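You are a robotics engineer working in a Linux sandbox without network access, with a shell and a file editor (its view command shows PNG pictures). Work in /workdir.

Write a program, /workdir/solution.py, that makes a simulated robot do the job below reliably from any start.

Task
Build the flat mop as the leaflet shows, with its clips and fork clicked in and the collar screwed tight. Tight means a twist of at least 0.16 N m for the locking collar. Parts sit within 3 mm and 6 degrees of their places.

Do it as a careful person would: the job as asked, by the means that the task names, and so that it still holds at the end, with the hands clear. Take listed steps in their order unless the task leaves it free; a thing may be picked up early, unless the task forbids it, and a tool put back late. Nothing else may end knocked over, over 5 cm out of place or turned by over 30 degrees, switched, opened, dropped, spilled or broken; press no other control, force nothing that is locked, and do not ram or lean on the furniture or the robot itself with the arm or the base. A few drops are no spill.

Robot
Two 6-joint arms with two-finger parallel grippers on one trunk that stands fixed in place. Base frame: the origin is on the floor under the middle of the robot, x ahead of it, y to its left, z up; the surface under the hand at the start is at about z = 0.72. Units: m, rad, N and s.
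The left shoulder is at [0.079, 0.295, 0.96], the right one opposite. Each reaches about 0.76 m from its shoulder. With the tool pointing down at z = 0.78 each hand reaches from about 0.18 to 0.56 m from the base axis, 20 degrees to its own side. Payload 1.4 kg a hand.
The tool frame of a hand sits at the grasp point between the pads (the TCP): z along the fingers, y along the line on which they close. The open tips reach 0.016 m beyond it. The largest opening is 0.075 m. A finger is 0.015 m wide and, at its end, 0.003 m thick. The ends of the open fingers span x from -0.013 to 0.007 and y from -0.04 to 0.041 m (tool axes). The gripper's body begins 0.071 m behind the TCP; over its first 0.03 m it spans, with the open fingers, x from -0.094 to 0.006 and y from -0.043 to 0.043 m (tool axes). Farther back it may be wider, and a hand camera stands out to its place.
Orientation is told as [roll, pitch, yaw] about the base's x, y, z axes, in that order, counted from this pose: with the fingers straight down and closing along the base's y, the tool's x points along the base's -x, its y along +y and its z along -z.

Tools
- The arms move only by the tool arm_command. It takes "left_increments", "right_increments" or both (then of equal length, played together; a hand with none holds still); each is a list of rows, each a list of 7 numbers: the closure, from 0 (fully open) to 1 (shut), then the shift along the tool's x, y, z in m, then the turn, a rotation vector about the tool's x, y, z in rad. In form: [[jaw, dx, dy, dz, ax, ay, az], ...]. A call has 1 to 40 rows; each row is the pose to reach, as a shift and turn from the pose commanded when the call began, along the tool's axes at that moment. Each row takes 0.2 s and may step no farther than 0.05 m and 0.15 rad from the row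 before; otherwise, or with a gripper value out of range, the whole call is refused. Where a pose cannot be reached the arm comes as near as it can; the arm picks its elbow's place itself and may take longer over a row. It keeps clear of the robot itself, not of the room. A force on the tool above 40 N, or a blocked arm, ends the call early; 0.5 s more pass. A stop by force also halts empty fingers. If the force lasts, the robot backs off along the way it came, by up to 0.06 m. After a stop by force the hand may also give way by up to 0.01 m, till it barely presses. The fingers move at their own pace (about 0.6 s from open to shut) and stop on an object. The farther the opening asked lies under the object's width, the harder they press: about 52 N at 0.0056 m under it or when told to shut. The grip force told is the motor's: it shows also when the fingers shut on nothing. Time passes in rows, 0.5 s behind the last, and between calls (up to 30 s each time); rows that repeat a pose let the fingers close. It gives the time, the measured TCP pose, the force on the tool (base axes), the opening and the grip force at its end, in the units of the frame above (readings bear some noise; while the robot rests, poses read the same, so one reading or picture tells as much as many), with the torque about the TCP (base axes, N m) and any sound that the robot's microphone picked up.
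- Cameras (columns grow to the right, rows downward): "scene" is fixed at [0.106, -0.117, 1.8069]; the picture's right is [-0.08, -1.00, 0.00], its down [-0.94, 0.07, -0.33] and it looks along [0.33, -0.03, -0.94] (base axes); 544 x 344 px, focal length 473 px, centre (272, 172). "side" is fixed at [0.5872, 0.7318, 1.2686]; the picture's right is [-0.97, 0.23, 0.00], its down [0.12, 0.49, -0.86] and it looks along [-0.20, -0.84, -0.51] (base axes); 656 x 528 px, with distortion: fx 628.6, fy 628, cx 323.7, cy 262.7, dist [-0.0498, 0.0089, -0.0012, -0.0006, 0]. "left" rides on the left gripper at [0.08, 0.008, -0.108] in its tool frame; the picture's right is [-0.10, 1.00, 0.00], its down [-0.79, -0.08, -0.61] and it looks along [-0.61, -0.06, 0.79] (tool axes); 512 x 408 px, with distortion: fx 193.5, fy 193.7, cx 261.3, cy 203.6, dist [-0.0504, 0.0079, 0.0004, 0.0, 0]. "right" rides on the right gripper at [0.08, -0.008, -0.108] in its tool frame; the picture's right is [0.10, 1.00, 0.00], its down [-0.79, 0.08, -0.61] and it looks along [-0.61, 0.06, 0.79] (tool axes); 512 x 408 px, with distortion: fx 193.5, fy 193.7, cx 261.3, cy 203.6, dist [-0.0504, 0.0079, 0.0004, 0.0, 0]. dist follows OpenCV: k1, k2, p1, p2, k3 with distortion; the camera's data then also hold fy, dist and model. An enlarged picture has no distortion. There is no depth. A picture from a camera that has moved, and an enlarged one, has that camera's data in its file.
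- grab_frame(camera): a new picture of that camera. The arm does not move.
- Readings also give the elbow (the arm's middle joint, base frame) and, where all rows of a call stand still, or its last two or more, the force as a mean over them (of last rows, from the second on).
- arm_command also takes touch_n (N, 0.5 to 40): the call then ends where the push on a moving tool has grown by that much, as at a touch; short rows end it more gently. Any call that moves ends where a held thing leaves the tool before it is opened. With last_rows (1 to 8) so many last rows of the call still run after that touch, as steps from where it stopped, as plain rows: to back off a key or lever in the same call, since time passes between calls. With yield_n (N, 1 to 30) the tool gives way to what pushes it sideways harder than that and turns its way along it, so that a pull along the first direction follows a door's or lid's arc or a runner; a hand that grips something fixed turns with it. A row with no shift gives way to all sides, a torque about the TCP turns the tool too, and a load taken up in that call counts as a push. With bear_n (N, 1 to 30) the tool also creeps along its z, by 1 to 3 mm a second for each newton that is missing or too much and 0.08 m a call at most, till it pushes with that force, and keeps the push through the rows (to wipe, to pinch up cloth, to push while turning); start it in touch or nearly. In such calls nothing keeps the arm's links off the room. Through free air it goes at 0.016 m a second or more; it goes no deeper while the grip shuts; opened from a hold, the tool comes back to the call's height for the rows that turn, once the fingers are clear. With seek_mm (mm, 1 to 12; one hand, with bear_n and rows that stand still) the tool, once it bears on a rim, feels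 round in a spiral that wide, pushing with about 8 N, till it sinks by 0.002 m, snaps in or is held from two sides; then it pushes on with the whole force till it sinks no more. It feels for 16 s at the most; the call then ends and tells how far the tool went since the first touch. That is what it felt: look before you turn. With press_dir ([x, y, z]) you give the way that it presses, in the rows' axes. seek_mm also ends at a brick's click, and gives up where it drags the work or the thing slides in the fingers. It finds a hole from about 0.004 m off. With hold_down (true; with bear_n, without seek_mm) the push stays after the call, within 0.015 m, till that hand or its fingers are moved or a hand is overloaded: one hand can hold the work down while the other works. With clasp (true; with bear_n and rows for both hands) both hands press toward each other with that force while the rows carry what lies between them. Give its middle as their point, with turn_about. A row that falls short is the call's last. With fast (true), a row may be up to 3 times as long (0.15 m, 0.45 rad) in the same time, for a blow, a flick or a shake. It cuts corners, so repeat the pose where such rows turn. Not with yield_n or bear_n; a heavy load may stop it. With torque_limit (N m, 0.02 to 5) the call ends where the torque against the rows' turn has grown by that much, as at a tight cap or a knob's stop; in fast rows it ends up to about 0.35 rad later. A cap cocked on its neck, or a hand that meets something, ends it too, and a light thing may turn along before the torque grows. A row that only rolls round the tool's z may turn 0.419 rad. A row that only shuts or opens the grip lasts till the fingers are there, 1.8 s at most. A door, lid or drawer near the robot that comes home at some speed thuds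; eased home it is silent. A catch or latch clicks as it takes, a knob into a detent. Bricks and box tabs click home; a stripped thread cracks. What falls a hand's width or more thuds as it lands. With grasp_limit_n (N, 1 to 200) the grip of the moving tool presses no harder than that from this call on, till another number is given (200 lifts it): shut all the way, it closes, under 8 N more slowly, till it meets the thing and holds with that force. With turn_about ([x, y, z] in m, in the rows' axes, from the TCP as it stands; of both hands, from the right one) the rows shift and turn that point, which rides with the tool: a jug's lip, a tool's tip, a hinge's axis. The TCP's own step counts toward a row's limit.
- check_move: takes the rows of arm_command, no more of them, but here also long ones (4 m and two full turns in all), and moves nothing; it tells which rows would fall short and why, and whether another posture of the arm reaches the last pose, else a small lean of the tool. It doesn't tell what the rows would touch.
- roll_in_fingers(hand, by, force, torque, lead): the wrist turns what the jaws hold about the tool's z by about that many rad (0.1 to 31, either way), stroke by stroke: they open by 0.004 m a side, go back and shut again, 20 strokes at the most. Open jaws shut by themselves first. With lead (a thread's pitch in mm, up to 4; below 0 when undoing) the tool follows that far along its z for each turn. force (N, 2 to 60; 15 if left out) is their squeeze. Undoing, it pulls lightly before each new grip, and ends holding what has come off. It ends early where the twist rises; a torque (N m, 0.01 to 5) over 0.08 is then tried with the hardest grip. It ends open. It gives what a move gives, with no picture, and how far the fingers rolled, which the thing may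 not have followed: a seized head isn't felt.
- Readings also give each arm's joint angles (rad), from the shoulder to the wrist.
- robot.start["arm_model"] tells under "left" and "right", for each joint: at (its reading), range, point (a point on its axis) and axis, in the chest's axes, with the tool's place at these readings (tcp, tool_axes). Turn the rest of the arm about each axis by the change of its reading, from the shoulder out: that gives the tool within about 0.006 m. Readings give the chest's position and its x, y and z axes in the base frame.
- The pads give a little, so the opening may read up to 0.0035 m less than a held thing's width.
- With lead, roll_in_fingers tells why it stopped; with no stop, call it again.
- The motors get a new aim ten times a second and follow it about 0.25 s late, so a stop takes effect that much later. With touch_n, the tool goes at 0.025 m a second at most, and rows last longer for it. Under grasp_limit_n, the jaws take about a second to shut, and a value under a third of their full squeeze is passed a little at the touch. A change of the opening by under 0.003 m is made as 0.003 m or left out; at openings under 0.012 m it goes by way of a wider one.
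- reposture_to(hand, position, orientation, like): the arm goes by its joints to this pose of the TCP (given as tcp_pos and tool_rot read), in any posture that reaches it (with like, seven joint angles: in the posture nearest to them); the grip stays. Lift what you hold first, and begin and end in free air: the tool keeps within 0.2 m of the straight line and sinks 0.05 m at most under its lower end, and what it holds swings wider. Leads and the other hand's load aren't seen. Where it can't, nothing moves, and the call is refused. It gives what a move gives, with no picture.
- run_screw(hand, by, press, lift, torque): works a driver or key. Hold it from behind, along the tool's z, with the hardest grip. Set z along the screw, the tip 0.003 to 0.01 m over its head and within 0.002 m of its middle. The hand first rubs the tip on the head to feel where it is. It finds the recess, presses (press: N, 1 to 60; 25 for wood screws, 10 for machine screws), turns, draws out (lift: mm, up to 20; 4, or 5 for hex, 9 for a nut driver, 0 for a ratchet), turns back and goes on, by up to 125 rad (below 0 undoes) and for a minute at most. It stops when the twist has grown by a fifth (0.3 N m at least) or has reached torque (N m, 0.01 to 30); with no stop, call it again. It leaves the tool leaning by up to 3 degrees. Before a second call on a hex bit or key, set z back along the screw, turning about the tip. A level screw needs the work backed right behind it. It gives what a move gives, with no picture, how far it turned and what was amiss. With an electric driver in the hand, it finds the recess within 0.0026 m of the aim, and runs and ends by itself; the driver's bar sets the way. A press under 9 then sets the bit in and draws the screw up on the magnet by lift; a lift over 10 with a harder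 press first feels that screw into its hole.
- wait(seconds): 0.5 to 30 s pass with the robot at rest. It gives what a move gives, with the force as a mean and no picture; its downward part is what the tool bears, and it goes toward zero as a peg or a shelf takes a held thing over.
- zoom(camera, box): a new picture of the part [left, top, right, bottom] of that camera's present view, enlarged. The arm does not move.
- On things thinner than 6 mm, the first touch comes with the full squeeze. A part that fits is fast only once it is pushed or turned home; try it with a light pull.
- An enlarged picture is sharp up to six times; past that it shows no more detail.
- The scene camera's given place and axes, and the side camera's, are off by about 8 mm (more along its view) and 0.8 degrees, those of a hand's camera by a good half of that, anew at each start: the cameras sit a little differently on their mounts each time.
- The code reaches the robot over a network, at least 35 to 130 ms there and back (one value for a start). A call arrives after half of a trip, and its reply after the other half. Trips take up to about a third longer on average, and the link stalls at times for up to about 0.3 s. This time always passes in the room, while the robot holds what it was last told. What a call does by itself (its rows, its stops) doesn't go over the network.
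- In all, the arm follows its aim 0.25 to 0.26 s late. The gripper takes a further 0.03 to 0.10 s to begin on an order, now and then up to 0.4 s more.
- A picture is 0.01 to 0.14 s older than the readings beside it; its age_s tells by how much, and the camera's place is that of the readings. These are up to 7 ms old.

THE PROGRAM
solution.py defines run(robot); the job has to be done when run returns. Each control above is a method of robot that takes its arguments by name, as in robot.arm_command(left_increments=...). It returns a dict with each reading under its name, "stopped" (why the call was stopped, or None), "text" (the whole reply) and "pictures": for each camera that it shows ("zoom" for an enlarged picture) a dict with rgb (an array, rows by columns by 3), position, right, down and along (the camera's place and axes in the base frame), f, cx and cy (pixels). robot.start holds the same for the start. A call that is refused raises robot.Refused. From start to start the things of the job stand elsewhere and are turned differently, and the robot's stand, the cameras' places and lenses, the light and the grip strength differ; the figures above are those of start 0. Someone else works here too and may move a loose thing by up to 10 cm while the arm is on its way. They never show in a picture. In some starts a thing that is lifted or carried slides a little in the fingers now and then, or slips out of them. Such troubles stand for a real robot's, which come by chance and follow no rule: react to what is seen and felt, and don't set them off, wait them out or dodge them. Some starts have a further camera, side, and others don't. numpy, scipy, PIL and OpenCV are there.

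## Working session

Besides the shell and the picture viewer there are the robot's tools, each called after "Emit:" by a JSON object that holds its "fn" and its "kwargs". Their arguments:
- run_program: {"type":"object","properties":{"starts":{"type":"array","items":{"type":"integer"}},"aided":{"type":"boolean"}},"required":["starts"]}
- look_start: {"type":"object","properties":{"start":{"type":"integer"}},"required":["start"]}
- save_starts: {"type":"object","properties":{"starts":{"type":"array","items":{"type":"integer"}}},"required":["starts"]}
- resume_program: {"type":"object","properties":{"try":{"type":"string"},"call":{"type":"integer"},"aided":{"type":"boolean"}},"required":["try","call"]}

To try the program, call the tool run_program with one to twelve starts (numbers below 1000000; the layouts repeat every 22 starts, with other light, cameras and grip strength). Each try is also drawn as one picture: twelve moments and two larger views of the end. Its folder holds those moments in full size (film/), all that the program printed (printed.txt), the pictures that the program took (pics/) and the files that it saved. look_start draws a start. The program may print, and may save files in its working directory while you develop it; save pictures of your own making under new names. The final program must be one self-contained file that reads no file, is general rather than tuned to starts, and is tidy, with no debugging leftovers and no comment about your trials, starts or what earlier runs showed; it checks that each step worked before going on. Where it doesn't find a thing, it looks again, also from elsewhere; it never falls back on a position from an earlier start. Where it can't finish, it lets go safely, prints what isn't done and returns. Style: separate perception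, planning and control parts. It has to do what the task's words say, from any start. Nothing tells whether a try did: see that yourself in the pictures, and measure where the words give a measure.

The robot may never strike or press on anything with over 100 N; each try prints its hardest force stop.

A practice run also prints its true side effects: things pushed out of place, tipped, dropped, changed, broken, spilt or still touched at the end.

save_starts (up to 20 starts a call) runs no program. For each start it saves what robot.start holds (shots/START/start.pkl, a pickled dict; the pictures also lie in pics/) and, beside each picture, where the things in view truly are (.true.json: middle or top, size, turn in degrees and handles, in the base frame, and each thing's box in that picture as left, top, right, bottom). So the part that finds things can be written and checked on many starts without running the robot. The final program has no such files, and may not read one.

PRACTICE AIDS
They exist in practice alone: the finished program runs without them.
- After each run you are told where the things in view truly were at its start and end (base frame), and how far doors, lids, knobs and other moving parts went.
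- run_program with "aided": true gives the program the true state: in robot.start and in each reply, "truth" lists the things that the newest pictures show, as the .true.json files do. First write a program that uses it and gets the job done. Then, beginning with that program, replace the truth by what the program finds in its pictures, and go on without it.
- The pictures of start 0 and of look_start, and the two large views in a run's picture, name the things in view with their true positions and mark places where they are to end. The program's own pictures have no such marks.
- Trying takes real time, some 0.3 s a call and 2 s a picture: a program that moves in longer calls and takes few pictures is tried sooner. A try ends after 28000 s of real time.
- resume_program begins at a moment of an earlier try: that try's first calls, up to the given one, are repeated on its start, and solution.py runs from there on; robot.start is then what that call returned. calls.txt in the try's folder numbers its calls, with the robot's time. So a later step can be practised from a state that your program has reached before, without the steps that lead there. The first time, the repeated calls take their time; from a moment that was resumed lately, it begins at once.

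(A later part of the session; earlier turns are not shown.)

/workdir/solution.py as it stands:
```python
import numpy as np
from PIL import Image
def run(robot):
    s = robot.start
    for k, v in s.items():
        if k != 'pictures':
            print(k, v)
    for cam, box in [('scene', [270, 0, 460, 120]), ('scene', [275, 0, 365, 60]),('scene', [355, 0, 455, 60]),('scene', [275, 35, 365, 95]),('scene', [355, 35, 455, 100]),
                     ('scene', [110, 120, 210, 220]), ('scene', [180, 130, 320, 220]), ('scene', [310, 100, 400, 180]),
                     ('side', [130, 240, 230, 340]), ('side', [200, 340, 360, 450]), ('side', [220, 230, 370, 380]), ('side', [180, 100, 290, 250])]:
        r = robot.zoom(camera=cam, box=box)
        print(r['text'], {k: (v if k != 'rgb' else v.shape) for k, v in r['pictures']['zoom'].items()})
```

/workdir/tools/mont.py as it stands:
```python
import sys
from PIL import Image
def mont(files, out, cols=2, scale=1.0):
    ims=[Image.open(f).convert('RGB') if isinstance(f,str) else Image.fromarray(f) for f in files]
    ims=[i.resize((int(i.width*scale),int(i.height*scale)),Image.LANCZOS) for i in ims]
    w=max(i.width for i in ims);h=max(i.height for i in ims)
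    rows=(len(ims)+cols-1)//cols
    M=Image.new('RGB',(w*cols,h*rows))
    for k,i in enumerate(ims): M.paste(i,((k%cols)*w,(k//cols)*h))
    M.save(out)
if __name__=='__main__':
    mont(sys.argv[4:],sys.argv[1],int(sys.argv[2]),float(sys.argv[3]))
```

View /workdir/view/a.png

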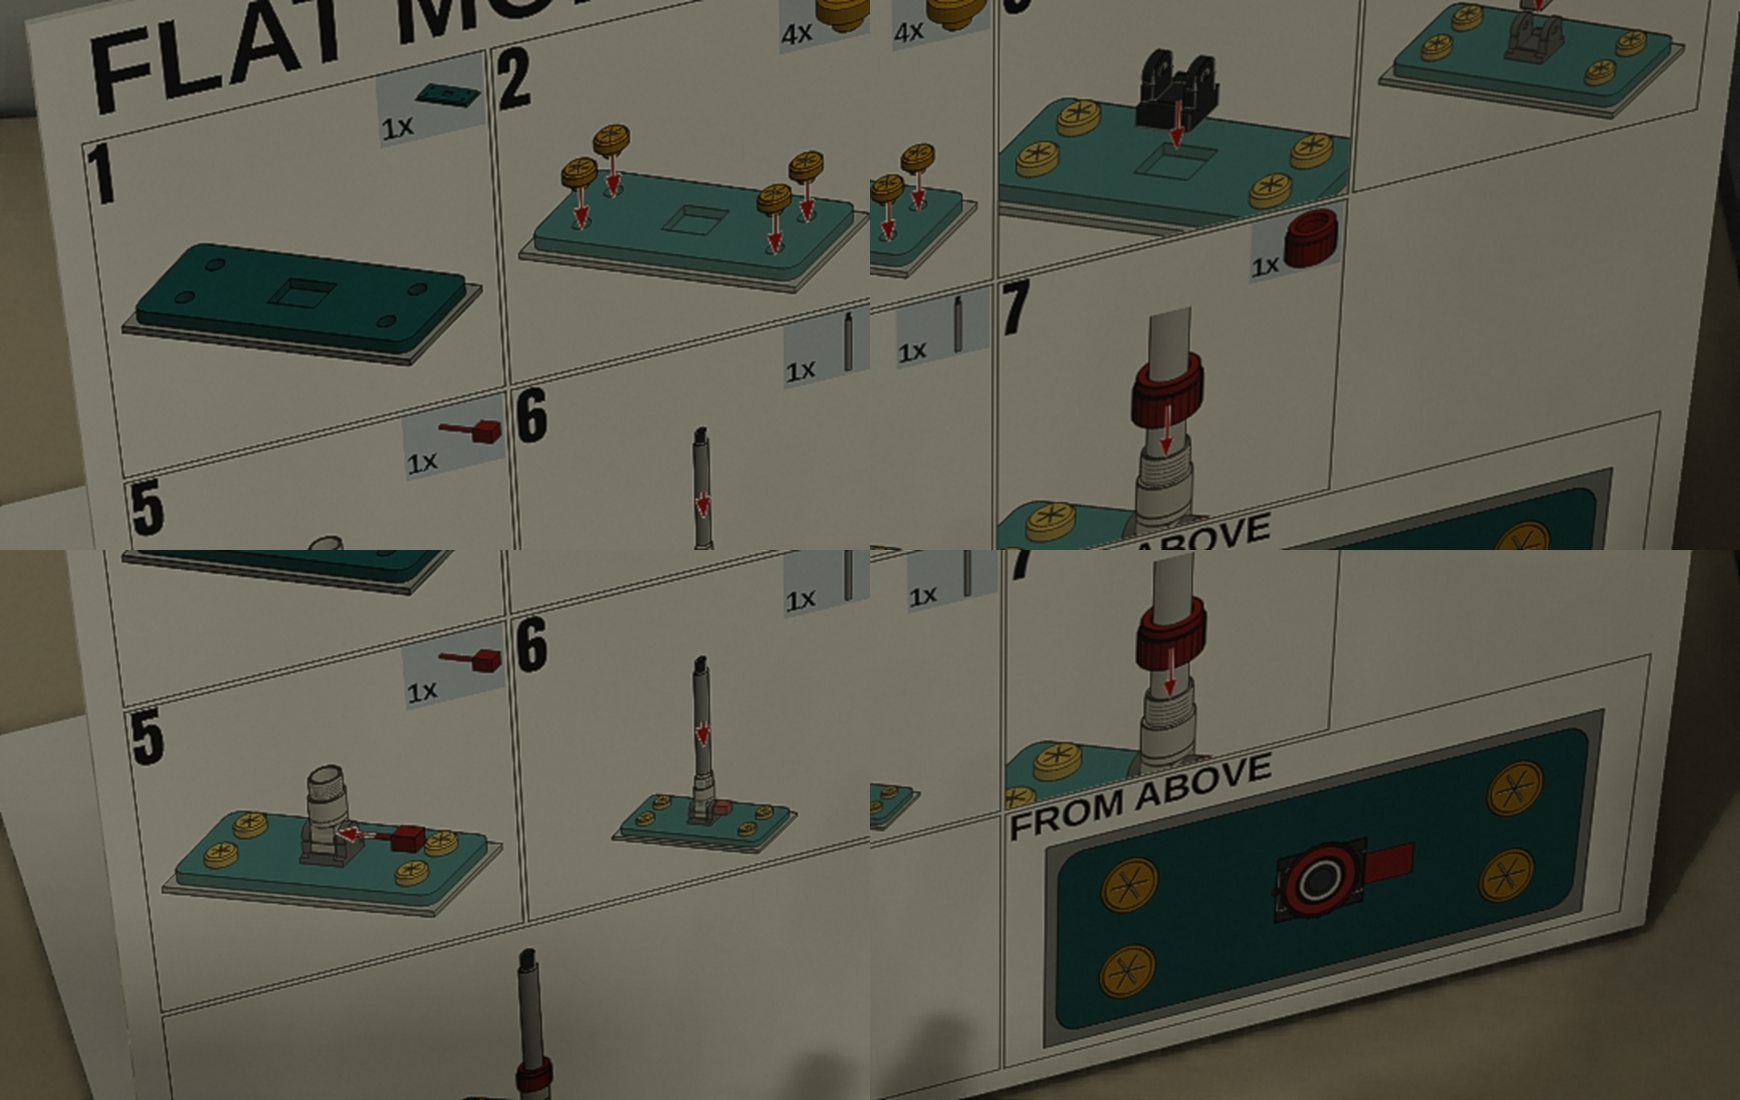

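View /workdir/view/b.png

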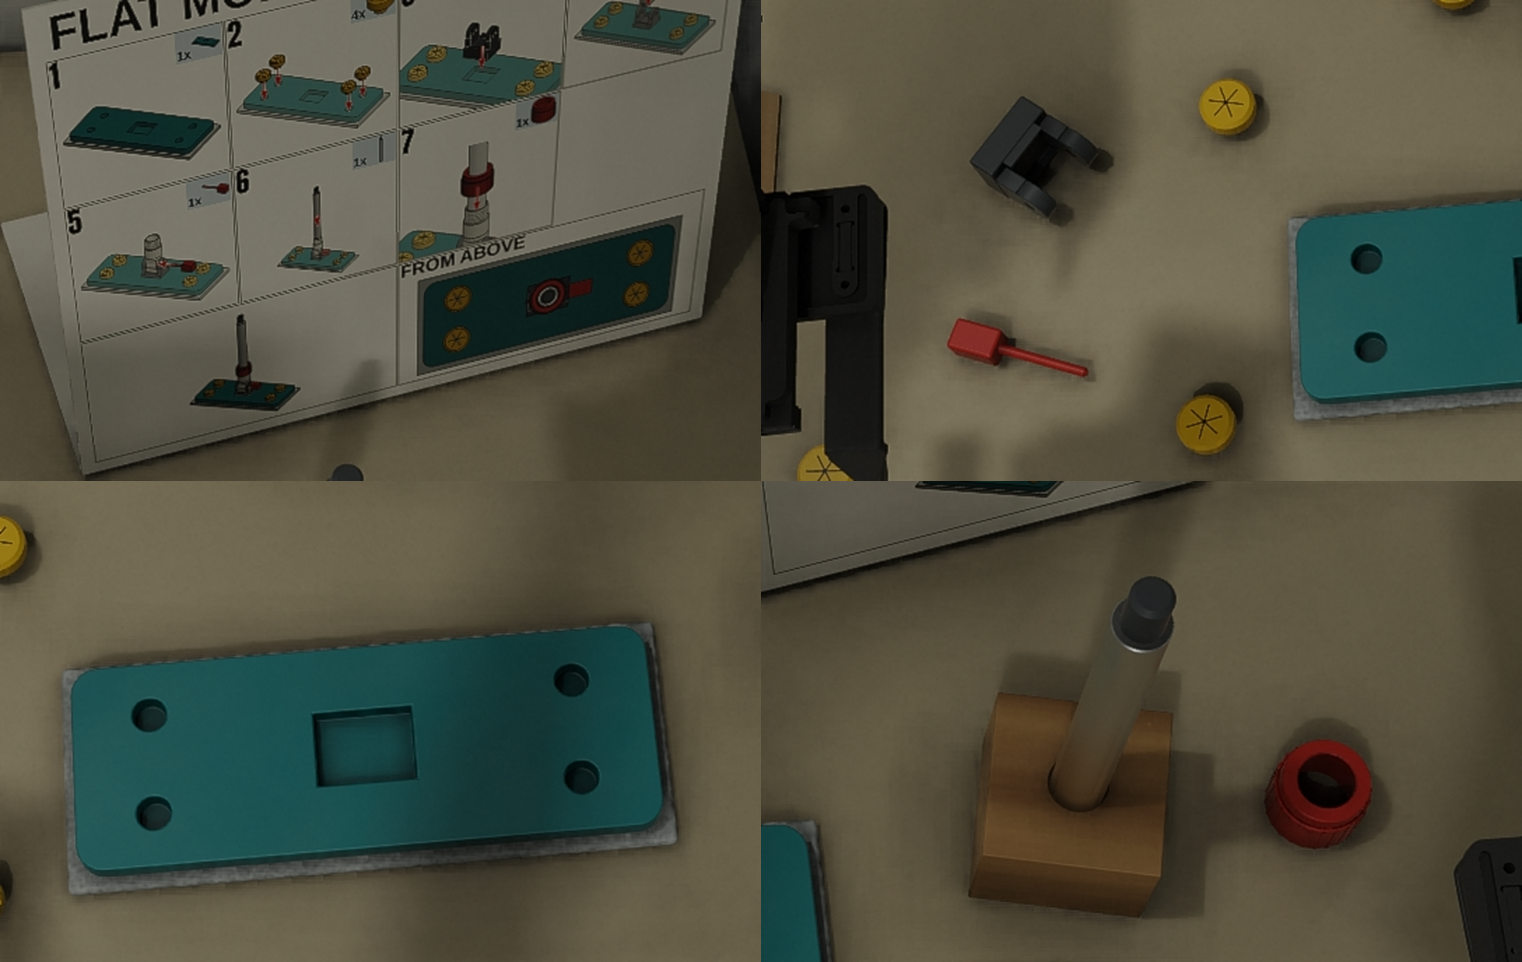

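View /workdir/view/c.png

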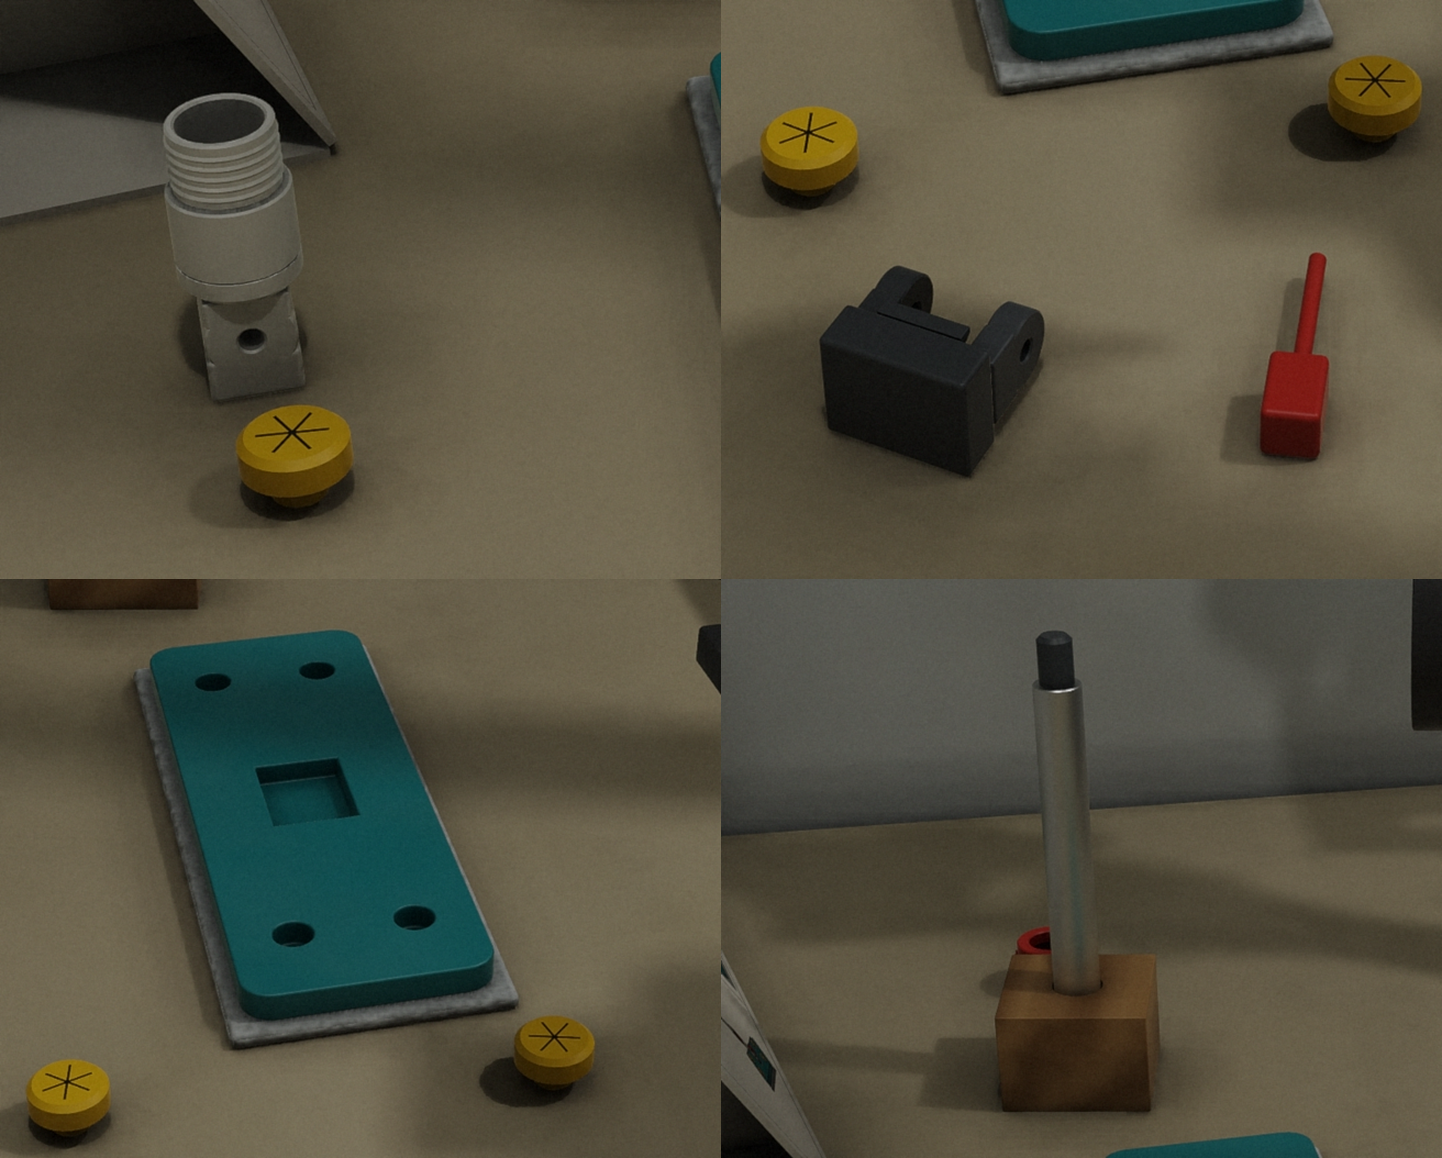

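```bash
cd /workdir; cat > tools/lay.py <<'EOF'
import json,glob,pickle,sys
for s in map(int,sys.argv[1:]):
    th={}
    for f in glob.glob(f'shots/{s}/pics/*.true.json'):
        for t in json.load(open(f))['things']:
            th[(t['name'],tuple(t['centre']))]=t
    st=pickle.load(open(f'shots/{s}/start.pkl','rb'))
    print('== start',s,list(st['pictures']), st['pictures']['scene']['position'], st['pictures']['scene']['f'],st['pictures']['scene']['rgb'].shape, st['pictures']['side']['position'] if 'side' in st['pictures'] else None, st['chest position'])
    o=[]
    for k in sorted(th):
        t=th[k]
        if t['name'] in ('mop plate','handle socket','pivot pin','handle tube','cloth clip','swivel fork','locking collar'):
            o.append(f"{t['name'].split()[1]}({t['centre'][0]:.2f},{t['centre'][1]:.2f},{t['centre'][2]:.3f}|{t['yaw']:.0f}/{t['tilt']})")
    print('  ',' '.join(o))
    print('   others:',sorted({k[0] for k in th if k[0] not in ('mop plate','handle socket','pivot pin','handle tube','cloth clip','swivel fork','locking collar','handle stand')})[:3])
EOF
python3 tools/lay.py $(seq 0 19); python3 tools/mont.py view/a.png 3 1.0 $(for i in 1 2 3 4 5 6 7 8 9 10 11 12; do echo shots/$i/pics/000_scene.png; done)
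```

```text
== start 0 ['scene', 'right', 'left', 'side'] [ 0.106  -0.117   1.8069] 472.6 (344, 544, 3) [0.5872 0.7318 1.2686] [0.0001, 0.0001, 0.9599]
   clip(0.39,0.26,0.730|-153/0) clip(0.40,0.08,0.730|164/0) clip(0.57,0.07,0.730|-161/0) clip(0.63,-0.05,0.730|58/0) socket(0.65,-0.10,0.759|95/0) tube(0.51,-0.33,0.834|-101/0) collar(0.51,-0.43,0.733|143/0) plate(0.46,-0.09,0.729|-89/0) pin(0.45,0.17,0.728|70/0) fork(0.55,0.17,0.736|-36/90)
   others: ['brown card box left lid wing', 'brown card box lid', 'brown card box lid flap']
== start 1 ['scene', 'right', 'left', 'side'] [ 0.5085 -0.0657  1.8499] 313.4 (344, 544, 3) [-0.2369  0.882   1.3482] [-0.0001, 0.0003, 0.96]
   clip(0.40,0.24,0.730|35/0) clip(0.52,-0.09,0.730|-105/0) clip(0.58,-0.03,0.730|121/0) clip(0.59,-0.14,0.730|141/0) socket(0.46,-0.10,0.759|-173/0) tube(0.43,-0.32,0.834|-110/0) collar(0.56,-0.28,0.733|-62/0) plate(0.40,0.02,0.729|4/0) pin(0.46,-0.40,0.728|-160/0) fork(0.58,0.17,0.736|140/90)
   others: []
== start 2 ['scene', 'right', 'left', 'side'] [ 0.0248 -0.0101  1.4802] 275.5 (344, 544, 3) [0.3206 0.7357 1.152 ] [-0.0001, -0.0, 0.96]
   clip(0.44,0.19,0.730|107/0) clip(0.51,0.06,0.730|-36/0) clip(0.54,-0.06,0.730|-99/0) clip(0.64,0.15,0.730|-79/0) socket(0.30,-0.20,0.759|-100/0) tube(0.56,-0.33,0.834|-55/0) collar(0.34,-0.33,0.733|-22/0) plate(0.34,-0.08,0.729|164/0) pin(0.41,0.11,0.728|-94/0) fork(0.73,0.17,0.736|65/90)
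   others: ['brown card box left lid wing', 'brown card box lid', 'brown card box lid flap']
== start 3 ['scene', 'right', 'left', 'side'] [-0.0454 -0.2624  2.1527] 472.6 (344, 544, 3) [0.331  1.0736 1.4194] [0.0002, -0.0, 0.96]
   clip(0.35,0.24,0.730|-179/0) clip(0.36,0.10,0.730|165/0) clip(0.50,0.12,0.730|24/0) clip(0.59,0.04,0.730|-141/0) socket(0.65,-0.11,0.759|-150/0) tube(0.45,-0.30,0.834|-61/0) collar(0.64,-0.04,0.733|-137/0) plate(0.40,-0.06,0.729|23/0) pin(0.33,-0.22,0.728|58/0) fork(0.52,0.21,0.736|-153/90)
   others: ['brown card box lid flap', 'brown card box right lid wing']
== start 4 ['scene', 'right', 'left', 'side'] [ 0.026  -0.0055  1.4808] 249.1 (344, 544, 3) [0.5905 0.7129 1.0843] [0.0001, 0.0002, 0.9601]
   clip(0.36,0.20,0.730|118/0) clip(0.57,-0.21,0.730|-41/0) clip(0.60,-0.06,0.730|176/0) clip(0.68,0.00,0.730|-25/0) socket(0.42,-0.23,0.759|-175/0) tube(0.57,-0.39,0.834|-75/0) collar(0.57,-0.30,0.733|-55/0) plate(0.33,-0.04,0.729|84/0) pin(0.53,-0.10,0.728|-76/0) fork(0.49,-0.19,0.736|62/90)
   others: ['brown card box lid flap', 'brown card box right lid wing', 'leaflet']
== start 5 ['scene', 'right', 'left', 'side'] [0.6256 0.0106 1.9375] 472.6 (344, 544, 3) [-0.04    0.8452  1.2942] [0.0, -0.0, 0.9599]
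   clip(0.50,0.14,0.730|-147/0) clip(0.54,0.06,0.730|12/0) clip(0.57,0.20,0.730|-5/0) clip(0.62,0.06,0.730|-107/0) socket(0.65,-0.30,0.759|-56/0) tube(0.48,-0.28,0.834|-56/0) collar(0.30,-0.24,0.733|-25/0) plate(0.41,-0.11,0.729|-168/0) pin(0.61,-0.09,0.728|-143/0) fork(0.37,0.06,0.736|71/90)
   others: ['brown card box back wall', 'brown card box lid', 'brown card box lid flap']
== start 6 ['scene', 'right', 'left', 'side'] [0.5692 0.2329 2.1547] 470.9 (344, 544, 3) [0.2109 0.7387 1.1174] [0.0001, -0.0001, 0.9601]
   clip(0.41,0.22,0.730|-93/0) clip(0.48,-0.16,0.730|-109/0) clip(0.54,0.10,0.730|176/0) clip(0.57,0.21,0.730|59/0) socket(0.63,-0.18,0.759|112/0) tube(0.57,-0.37,0.834|-100/0) collar(0.40,-0.41,0.733|50/0) plate(0.38,-0.12,0.729|94/0) pin(0.63,-0.26,0.728|134/0) fork(0.37,0.11,0.736|57/90)
   others: ['brown card box lid', 'brown card box lid flap', 'brown card box right lid wing']
== start 7 ['scene', 'right', 'left', 'side'] [0.7063 0.1092 1.8301] 403.2 (344, 544, 3) [ 0.0493 -0.2031  2.164 ] [0.0002, -0.0001, 0.96]
   clip(0.39,0.31,0.730|156/0) clip(0.49,0.20,0.730|-143/0) clip(0.55,0.11,0.730|71/0) clip(0.63,0.00,0.730|110/0) socket(0.42,-0.25,0.759|-46/0) tube(0.57,-0.22,0.834|-80/0) collar(0.48,-0.19,0.733|83/0) plate(0.41,-0.04,0.729|0/0) pin(0.44,-0.33,0.728|151/0) fork(0.36,0.18,0.736|109/90)
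   others: []
== start 8 ['scene', 'right', 'left', 'side'] [ 0.3182 -0.2744  1.9448] 472.6 (344, 544, 3) [-0.1239  0.7707  1.1287] [-0.0001, -0.0, 0.96]
   clip(0.36,-0.25,0.730|141/0) clip(0.36,0.10,0.730|134/0) clip(0.44,0.08,0.730|141/0) clip(0.45,0.17,0.730|-40/0) socket(0.58,0.00,0.759|-130/0) tube(0.44,-0.36,0.834|-91/0) collar(0.57,-0.24,0.733|83/0) plate(0.46,-0.11,0.729|-90/0) pin(0.66,-0.21,0.728|-69/0) fork(0.65,0.04,0.736|-74/90)
   others: ['brown card box back wall', 'brown card box lid', 'brown card box right back ear']
== start 9 ['scene', 'right', 'left', 'side'] [ 0.0354 -0.4648  2.2167] 472.6 (344, 544, 3) [-0.2068  0.6136  1.2969] [-0.0, -0.0001, 0.96]
   clip(0.35,-0.10,0.730|5/0) clip(0.37,-0.18,0.730|18/0) clip(0.54,-0.17,0.730|156/0) clip(0.62,-0.26,0.730|28/0) socket(0.53,-0.32,0.759|-126/0) tube(0.54,-0.51,0.834|-92/0) collar(0.59,-0.41,0.733|11/0) plate(0.35,-0.42,0.729|-74/0) pin(0.48,-0.39,0.728|-84/0) fork(0.56,0.05,0.736|-9/90)
   others: ['brown card box', 'brown card box back wall', 'brown card box lid']
== start 10 ['scene', 'right', 'left', 'side'] [ 0.2617 -0.2595  1.7817] 445.3 (344, 544, 3) [0.0866 0.5711 1.0563] [-0.0002, -0.0, 0.9602]
   clip(0.44,0.04,0.730|-83/0) clip(0.50,0.09,0.730|-88/0) clip(0.62,-0.09,0.730|168/0) clip(0.72,0.08,0.730|35/0) socket(0.46,-0.32,0.759|105/0) tube(0.55,-0.40,0.834|-110/0) collar(0.31,-0.41,0.733|99/0) plate(0.43,-0.16,0.729|30/0) pin(0.72,-0.19,0.728|158/0) fork(0.36,0.12,0.736|83/90)
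   others: ['brown card box lid flap', 'brown card box right lid wing']
== start 11 ['scene', 'right', 'left', 'side'] [ 0.0255 -0.0315  1.4871] 242.5 (344, 544, 3) [0.546  0.6333 1.2596] [-0.0001, -0.0, 0.9599]
   clip(0.46,-0.00,0.730|-124/0) clip(0.46,0.17,0.730|-172/0) clip(0.53,-0.02,0.730|-131/0) clip(0.71,0.10,0.730|50/0) socket(0.41,-0.28,0.759|55/0) tube(0.53,-0.39,0.834|-70/0) collar(0.29,-0.41,0.733|42/0) plate(0.49,-0.13,0.729|3/0) pin(0.49,-0.26,0.728|123/0) fork(0.63,0.09,0.736|49/90)
   others: ['brown card box lid', 'brown card box lid flap', 'brown card box right lid wing']
== start 12 ['scene', 'right', 'left', 'side'] [ 0.2533 -0.1441  1.7783] 350.3 (344, 544, 3) [0.3706 0.7784 1.11  ] [0.0002, -0.0001, 0.9601]
   clip(0.47,0.31,0.730|158/0) clip(0.52,0.31,0.730|4/0) clip(0.54,0.02,0.730|41/0) clip(0.73,0.17,0.730|-70/0) socket(0.58,-0.12,0.759|-88/0) tube(0.60,-0.20,0.834|-77/0) collar(0.37,-0.15,0.733|111/0) plate(0.37,0.06,0.729|75/0) pin(0.54,-0.32,0.728|-37/0) fork(0.31,0.28,0.736|-175/90)
   others: []
== start 13 ['scene', 'right', 'left', 'side'] [ 0.2153 -0.1717  1.8003] 462.8 (344, 544, 3) [0.3938 0.6986 1.0344] [-0.0, 0.0, 0.9602]
   clip(0.41,-0.01,0.730|130/0) clip(0.47,0.15,0.730|-157/0) clip(0.49,0.10,0.730|-113/0) clip(0.50,0.01,0.730|145/0) socket(0.58,-0.24,0.759|36/0) tube(0.49,-0.47,0.834|-112/0) collar(0.46,-0.38,0.733|-95/0) plate(0.40,-0.19,0.729|-93/0) pin(0.58,-0.08,0.728|1/0) fork(0.29,0.11,0.736|-96/90)
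   others: ['brown card box back wall', 'brown card box left lid wing', 'brown card box lid']
== start 14 ['scene', 'right', 'left', 'side'] [ 0.1251 -0.3589  1.8128] 393.0 (344, 544, 3) [-0.0521  0.9865  1.0987] [0.0001, -0.0002, 0.96]
   clip(0.32,0.17,0.730|-55/0) clip(0.53,-0.20,0.730|-1/0) clip(0.62,-0.19,0.730|148/0) clip(0.70,-0.08,0.730|152/0) socket(0.53,-0.49,0.759|-115/0) tube(0.58,-0.30,0.834|-69/0) collar(0.31,-0.27,0.733|-151/0) plate(0.36,-0.06,0.729|101/0) pin(0.51,-0.13,0.728|-142/0) fork(0.63,0.17,0.736|-105/90)
   others: ['brown card box lid', 'brown card box lid flap', 'brown card box right lid wing']
== start 15 ['scene', 'right', 'left', 'side'] [ 0.1851 -0.6275  1.8098] 472.6 (344, 544, 3) [0.4975 0.6001 1.0477] [0.0, 0.0001, 0.96]
   clip(0.50,-0.26,0.730|-126/0) clip(0.54,-0.15,0.730|-170/0) clip(0.57,-0.29,0.730|52/0) clip(0.58,0.07,0.730|173/0) socket(0.27,-0.53,0.759|78/0) tube(0.48,-0.37,0.834|-86/0) collar(0.40,-0.59,0.733|-150/0) plate(0.34,-0.20,0.729|100/0) pin(0.37,-0.46,0.728|5/0) fork(0.46,-0.04,0.736|-127/90)
   others: ['brown card box lid flap', 'brown card box right lid wing']
== start 16 ['scene', 'right', 'left', 'side'] [ 0.7424 -0.1666  1.8185] 462.7 (344, 544, 3) [-0.0376  0.636   1.0435] [0.0002, -0.0001, 0.9601]
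   clip(0.36,0.10,0.730|53/0) clip(0.42,0.19,0.730|40/0) clip(0.51,0.12,0.730|-10/0) clip(0.63,-0.08,0.730|-130/0) socket(0.45,-0.36,0.759|6/0) tube(0.54,-0.33,0.834|-80/0) collar(0.68,-0.34,0.733|-31/0) plate(0.46,-0.11,0.729|-90/0) pin(0.58,0.00,0.728|-64/0) fork(0.35,-0.13,0.736|-28/90)
   others: ['brown card box left lid wing', 'brown card box lid', 'brown card box lid flap']
== start 17 ['scene', 'right', 'left', 'side'] [ 0.6868 -0.2528  1.8055] 311.4 (344, 544, 3) [-0.2073  0.4768  1.2632] [0.0001, 0.0, 0.96]
   clip(0.38,0.17,0.730|158/0) clip(0.51,0.22,0.730|83/0) clip(0.52,0.02,0.730|121/0) clip(0.66,0.18,0.730|112/0) socket(0.56,-0.38,0.759|77/0) tube(0.60,-0.18,0.834|-54/0) collar(0.33,-0.28,0.733|-98/0) plate(0.35,-0.06,0.729|-108/0) pin(0.65,0.09,0.728|-133/0) fork(0.45,0.16,0.736|-55/90)
   others: ['brown card box lid', 'brown card box lid flap', 'brown card box right lid wing']
== start 18 ['scene', 'right', 'left', 'side'] [ 0.3066 -0.0732  2.2087] 472.6 (344, 544, 3) [0.0851 0.9354 1.0509] [-0.0, 0.0, 0.96]
   clip(0.37,0.42,0.730|-66/0) clip(0.54,0.24,0.730|-160/0) clip(0.56,0.08,0.730|-29/0) clip(0.64,0.21,0.730|152/0) socket(0.44,0.13,0.759|97/0) tube(0.52,-0.19,0.834|-111/0) collar(0.63,-0.01,0.733|86/0) plate(0.39,-0.10,0.729|-82/0) pin(0.34,0.26,0.728|-135/0) fork(0.34,0.12,0.736|115/90)
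   others: ['brown card box lid flap', 'brown card box right lid wing']
== start 19 ['scene', 'right', 'left', 'side'] [ 0.026  -0.2388  2.2424] 472.6 (344, 544, 3) [-0.1307  0.8517  1.1159] [0.0001, 0.0001, 0.9601]
   clip(0.34,0.19,0.730|14/0) clip(0.46,0.16,0.730|111/0) clip(0.59,-0.16,0.730|56/0) clip(0.69,0.23,0.730|-14/0) socket(0.65,-0.02,0.759|-83/0) tube(0.55,-0.26,0.834|-61/0) collar(0.50,-0.38,0.733|-7/0) plate(0.38,-0.07,0.729|158/0) pin(0.59,-0.40,0.728|161/0) fork(0.55,0.07,0.736|178/90)
   others: ['brown card box back wall', 'brown card box lid', 'brown card box right back ear']
```

View /workdir/view/a.png

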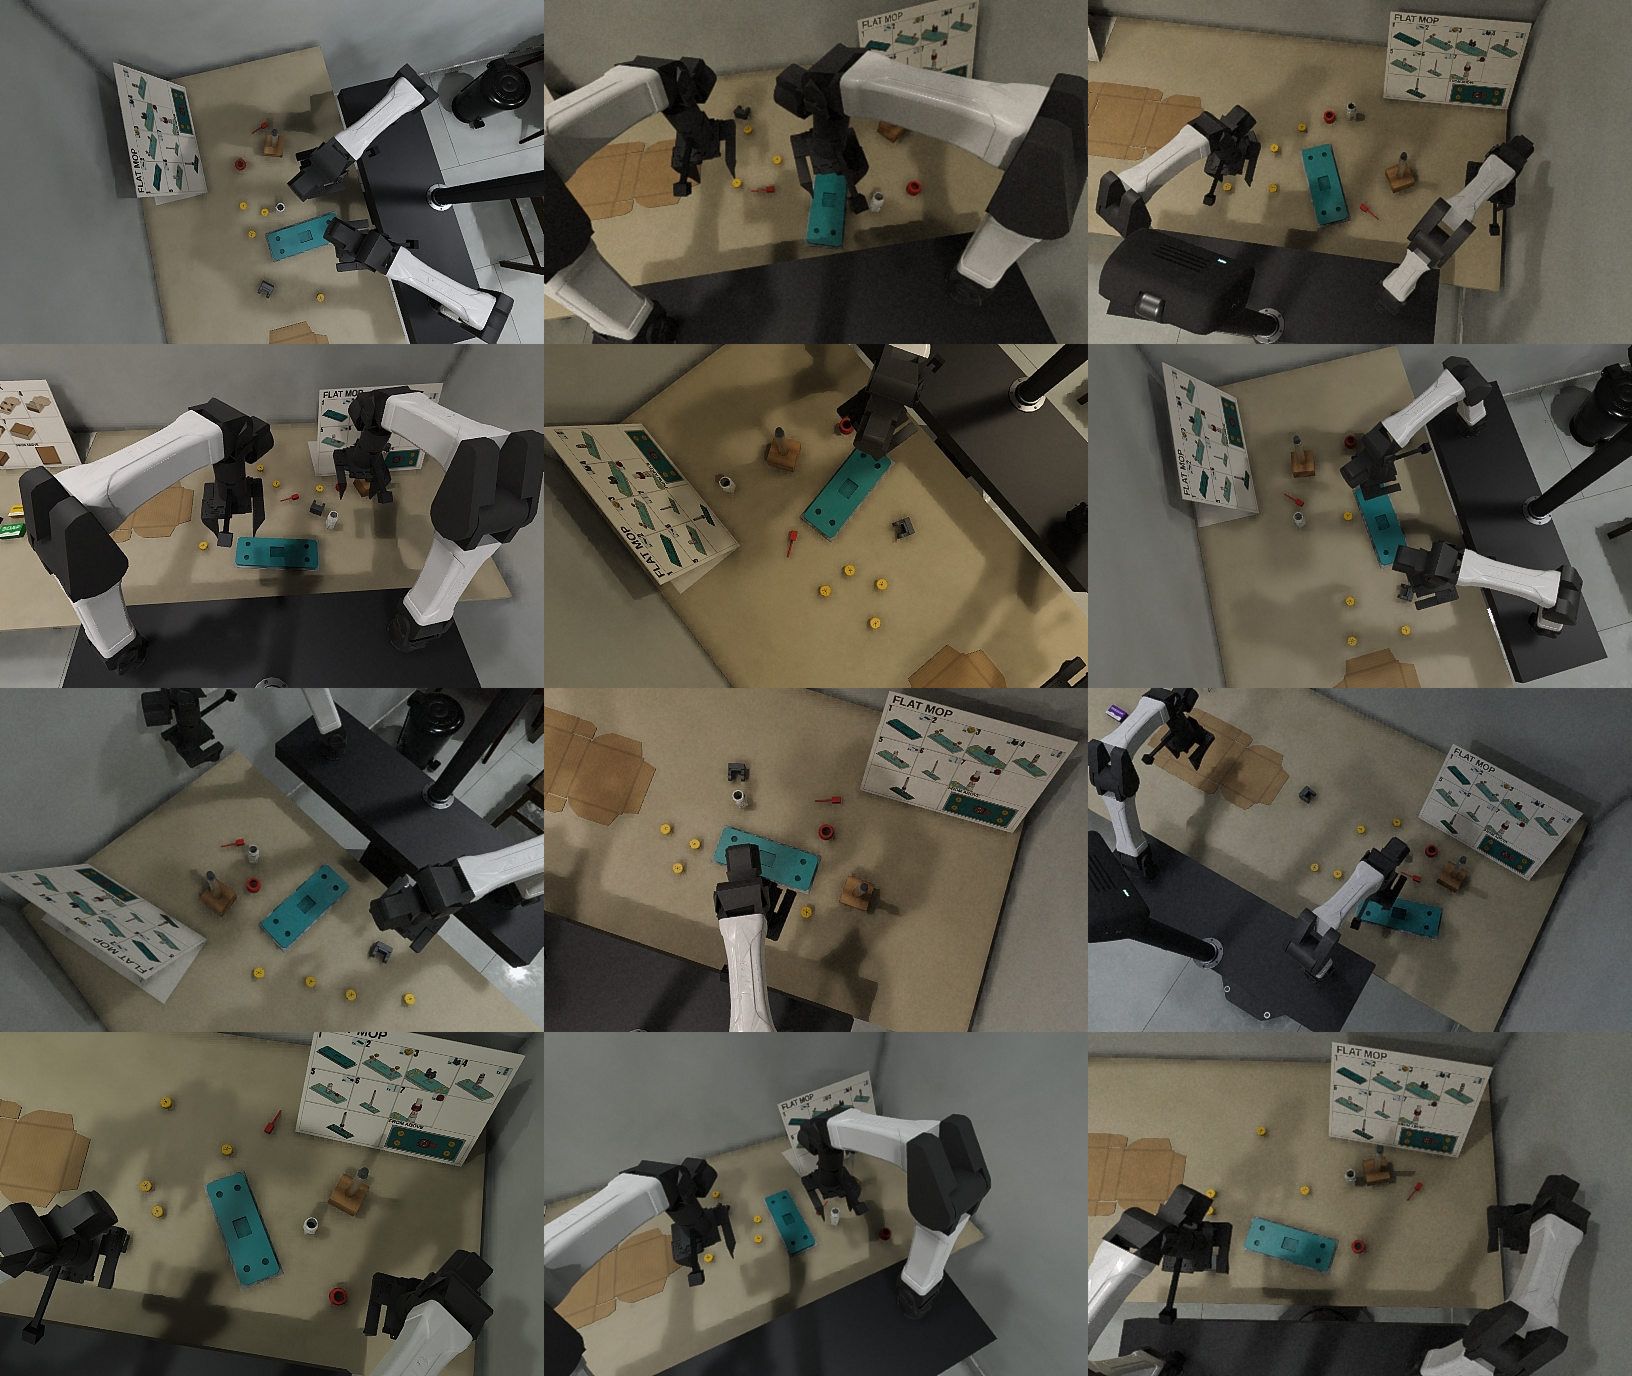

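```bash
cd /workdir; cat > tools/reach.py <<'EOF'
import json,glob,pickle,sys,numpy as np
sz={}
for s in range(20):
    th={}
    for f in glob.glob(f'shots/{s}/pics/*.true.json'):
        for t in json.load(open(f))['things']:
            th[(t['name'],tuple(t['centre']))]=t
    o=[]
    for k in sorted(th):
        t=th[k]
        if 'size' in t: sz.setdefault(t['name'],set()).add(tuple(t['size']))
        if t['name'] in ('mop plate','handle socket','pivot pin','handle tube','cloth clip','swivel fork','locking collar'):
            c=np.array(t['centre'][:2]); dl=np.linalg.norm(c-[.06,.3]); dr=np.linalg.norm(c-[.06,-.3])
            o.append(f"{t['name'].split()[1][:4]} {min(dl,dr):.2f}{'L' if dl<dr else 'R'}" + (f"/{max(dl,dr):.2f}" if 'plate' in t['name'] else ''))
    print(s,' '.join(o))
for k,v in sz.items(): print(k,v)
EOF
python3 tools/reach.py
cat > tools/lab.py <<'EOF'
import numpy as np, pickle
from scipy.spatial.transform import Rotation as Rot
R0=np.diag([-1.,1,-1])
def T_(R,p):
    T=np.eye(4);T[:3,:3]=R;T[:3,3]=p;return T
def rpy(v): return Rot.from_euler('xyz',v).as_matrix()@R0
def torpy(R): return Rot.from_matrix(R@R0).as_euler('xyz')
def tool(p,yaw=0,tilt=0,roll=0):
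    return T_(Rot.from_euler('z',yaw,degrees=True).as_matrix()@Rot.from_euler('y',-tilt,degrees=True).as_matrix()@R0@Rot.from_euler('z',roll,degrees=True).as_matrix(),p)
class Lab:
    def __init__(s,robot):
        s.r=robot; s.last=robot.start; s.log=[]
        s.cmd={h:s.meas(h) for h in ('left','right')}; s.jaw={'left':0,'right':0}
    def meas(s,h): return T_(rpy(s.last[h+'_tool_rot']),s.last[h+'_tcp_pos'])
    def rec(s,r,tag):
        if 'left_tcp_pos' in r: s.last=r
        s.log.append(dict(tag=tag,cmd={k:v.copy() for k,v in s.cmd.items()},r=r)); return r
    def rows(s,h,T,step=0.03,astep=0.1,hold=0):
        D=np.linalg.inv(s.cmd[h])@T; rv=Rot.from_matrix(D[:3,:3]).as_rotvec()
        n=int(max(1,np.ceil(np.linalg.norm(D[:3,3])/step),np.ceil(np.linalg.norm(rv)/astep)))
        rows=[[s.jaw[h],*(D[:3,3]*k/n),*(rv*k/n)] for k in range(1,n+1)]
        return [[float(x) for x in r] for r in rows+[rows[-1]]*hold]
    def go(s,h,T,tag='',step=0.03,astep=0.1,hold=0,**kw):
        r=s.r.arm_command(**{h+'_increments':s.rows(h,T,step,astep,hold)},**kw); s.cmd[h]=T.copy(); return s.rec(r,tag)
    def rep(s,h,T,tag='',**kw):
        r=s.r.reposture_to(hand=h,position=[float(x) for x in T[:3,3]],orientation=[float(x) for x in torpy(T[:3,:3])],**kw); s.cmd[h]=T.copy(); return s.rec(r,tag)
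    def zoom(s,cam,box,tag=''): return s.rec(s.r.zoom(camera=cam,box=[int(x) for x in box]),tag)
    def grab(s,cam,tag=''): return s.rec(s.r.grab_frame(camera=cam),tag)
    def err(s,h):
        M=s.meas(h);C=s.cmd[h]
        return np.round((M[:3,3]-C[:3,3])*1000,1),np.round(np.degrees(Rot.from_matrix(M[:3,:3]@C[:3,:3].T).as_rotvec()),2)
    def save(s): pickle.dump((s.r.start,s.log),open('log.pkl','wb'))
EOF
cat > exp.py <<'EOF'
import time
def run(robot):
    L=Lab(robot)
    t=time.time()
    r=L.go('right',tool([0.3,-0.3,0.95]),'a'); print(r['text'],list(r),list(r['pictures']),time.time()-t)
    print(robot.check_move(right_increments=[[0,0,0,0.05,0,0,0],[0,-0.5,0,0,0,0,0]]))
    r=L.go('right',tool([0.33,-0.08,0.92],yaw=0),'b'); print(L.err('right'),time.time()-t)
    r=L.go('left',tool([0.33,0.12,0.97],yaw=-70,tilt=45),'c'); print(L.err('left'),time.time()-t)
    L.grab('left');L.grab('side');L.grab('right')
    r=L.rep('left',tool([0.3,0.3,0.95]),'d'); print(r['text'],L.err('left'),time.time()-t)
    L.go('right',tool([0.36,-0.08,0.85]),'e')
    T=L.cmd['right'].copy()
    for ax in range(3):
        for d in [1]*8+[-1]*16+[1]*8:
            T[ax,3]+=d*0.0015
            r=L.go('right',T,'step')
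            print(ax,d,np.round(T[:3,3],4),r['right_tcp_pos'],*L.err('right'),r['right_wrist_force'],r['right_joint angles'],r['time'])
    print(time.time()-t)
    L.save()
EOF
cat tools/lab.py exp.py > solution.py
```

```text
0 clip 0.33L clip 0.41L clip 0.56L clip 0.63R sock 0.62R tube 0.45R coll 0.47R plat 0.45R/0.56 pin 0.41L fork 0.50L
1 clip 0.35L clip 0.50R clip 0.59R clip 0.55R sock 0.45R tube 0.37R coll 0.50R plat 0.44L/0.47 pin 0.41R fork 0.54L
2 clip 0.40L clip 0.51L clip 0.54R clip 0.60L sock 0.26R tube 0.50R coll 0.28R plat 0.36R/0.47 pin 0.40L fork 0.68L
3 clip 0.29L clip 0.37L clip 0.48L clip 0.58L sock 0.62R tube 0.39R coll 0.63R plat 0.42R/0.50 pin 0.28R fork 0.47L
4 clip 0.32L clip 0.51R clip 0.59R clip 0.69L sock 0.36R tube 0.52R coll 0.52R plat 0.37R/0.43 pin 0.51R fork 0.44R
5 clip 0.47L clip 0.54L clip 0.53L clip 0.61L sock 0.59R tube 0.42R coll 0.25R plat 0.40R/0.54 pin 0.59R fork 0.39L
6 clip 0.36L clip 0.44R clip 0.52L clip 0.51L sock 0.58R tube 0.52R coll 0.36R plat 0.37R/0.52 pin 0.57R fork 0.36L
7 clip 0.33L clip 0.45L clip 0.52L clip 0.64L sock 0.36R tube 0.52R coll 0.43R plat 0.43R/0.49 pin 0.38R fork 0.32L
8 clip 0.30R clip 0.36L clip 0.44L clip 0.41L sock 0.60R tube 0.39R coll 0.52R plat 0.44R/0.57 pin 0.60R fork 0.65L
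9 clip 0.35R clip 0.33R clip 0.50R clip 0.56R sock 0.47R tube 0.52R coll 0.54R plat 0.31R/0.77 pin 0.43R fork 0.56L
10 clip 0.46L clip 0.49L clip 0.60R clip 0.69L sock 0.40R tube 0.50R coll 0.27R plat 0.40R/0.59 pin 0.66R fork 0.35L
11 clip 0.49R clip 0.42L clip 0.55R clip 0.68L sock 0.35R tube 0.48R coll 0.26R plat 0.46R/0.60 pin 0.43R fork 0.61L
12 clip 0.41L clip 0.46L clip 0.56L clip 0.69L sock 0.55R tube 0.55R coll 0.35R plat 0.40L/0.47 pin 0.48R fork 0.25L
13 clip 0.46R clip 0.43L clip 0.47L clip 0.52L sock 0.52R tube 0.46R coll 0.41R plat 0.36R/0.60 pin 0.57R fork 0.30L
14 clip 0.29L clip 0.48R clip 0.58R clip 0.68R sock 0.51R tube 0.52R coll 0.26R plat 0.38R/0.47 pin 0.48R fork 0.58L
15 clip 0.44R clip 0.50R clip 0.51R clip 0.57L sock 0.31R tube 0.42R coll 0.45R plat 0.29R/0.57 pin 0.35R fork 0.48R
16 clip 0.36L clip 0.37L clip 0.48L clip 0.62R sock 0.39R tube 0.48R coll 0.62R plat 0.44R/0.57 pin 0.60L fork 0.34R
17 clip 0.34L clip 0.46L clip 0.53L clip 0.61L sock 0.51R tube 0.56R coll 0.27R plat 0.38R/0.47 pin 0.63L fork 0.41L
18 clip 0.33L clip 0.48L clip 0.55L clip 0.59L sock 0.42L tube 0.47R coll 0.64R plat 0.38R/0.52 pin 0.28L fork 0.34L
19 clip 0.30L clip 0.42L clip 0.55R clip 0.63L sock 0.65R tube 0.49R coll 0.45R plat 0.40R/0.49 pin 0.54R fork 0.54L
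cloth clip {(0.028, 0.028, 0.019)}
handle socket {(0.032, 0.032, 0.078)}
handle stand {(0.07, 0.07, 0.05)}
handle tube {(0.022, 0.022, 0.212)}
locking collar {(0.039, 0.039, 0.027)}
mop plate {(0.272, 0.107, 0.018)}
pivot pin {(0.07, 0.016, 0.016)}
swivel fork {(0.043, 0.033, 0.044)}
leaflet {(0.42, 0.193, 0.265)}
brown card box {(0.173, 0.168, 0.003)}
```

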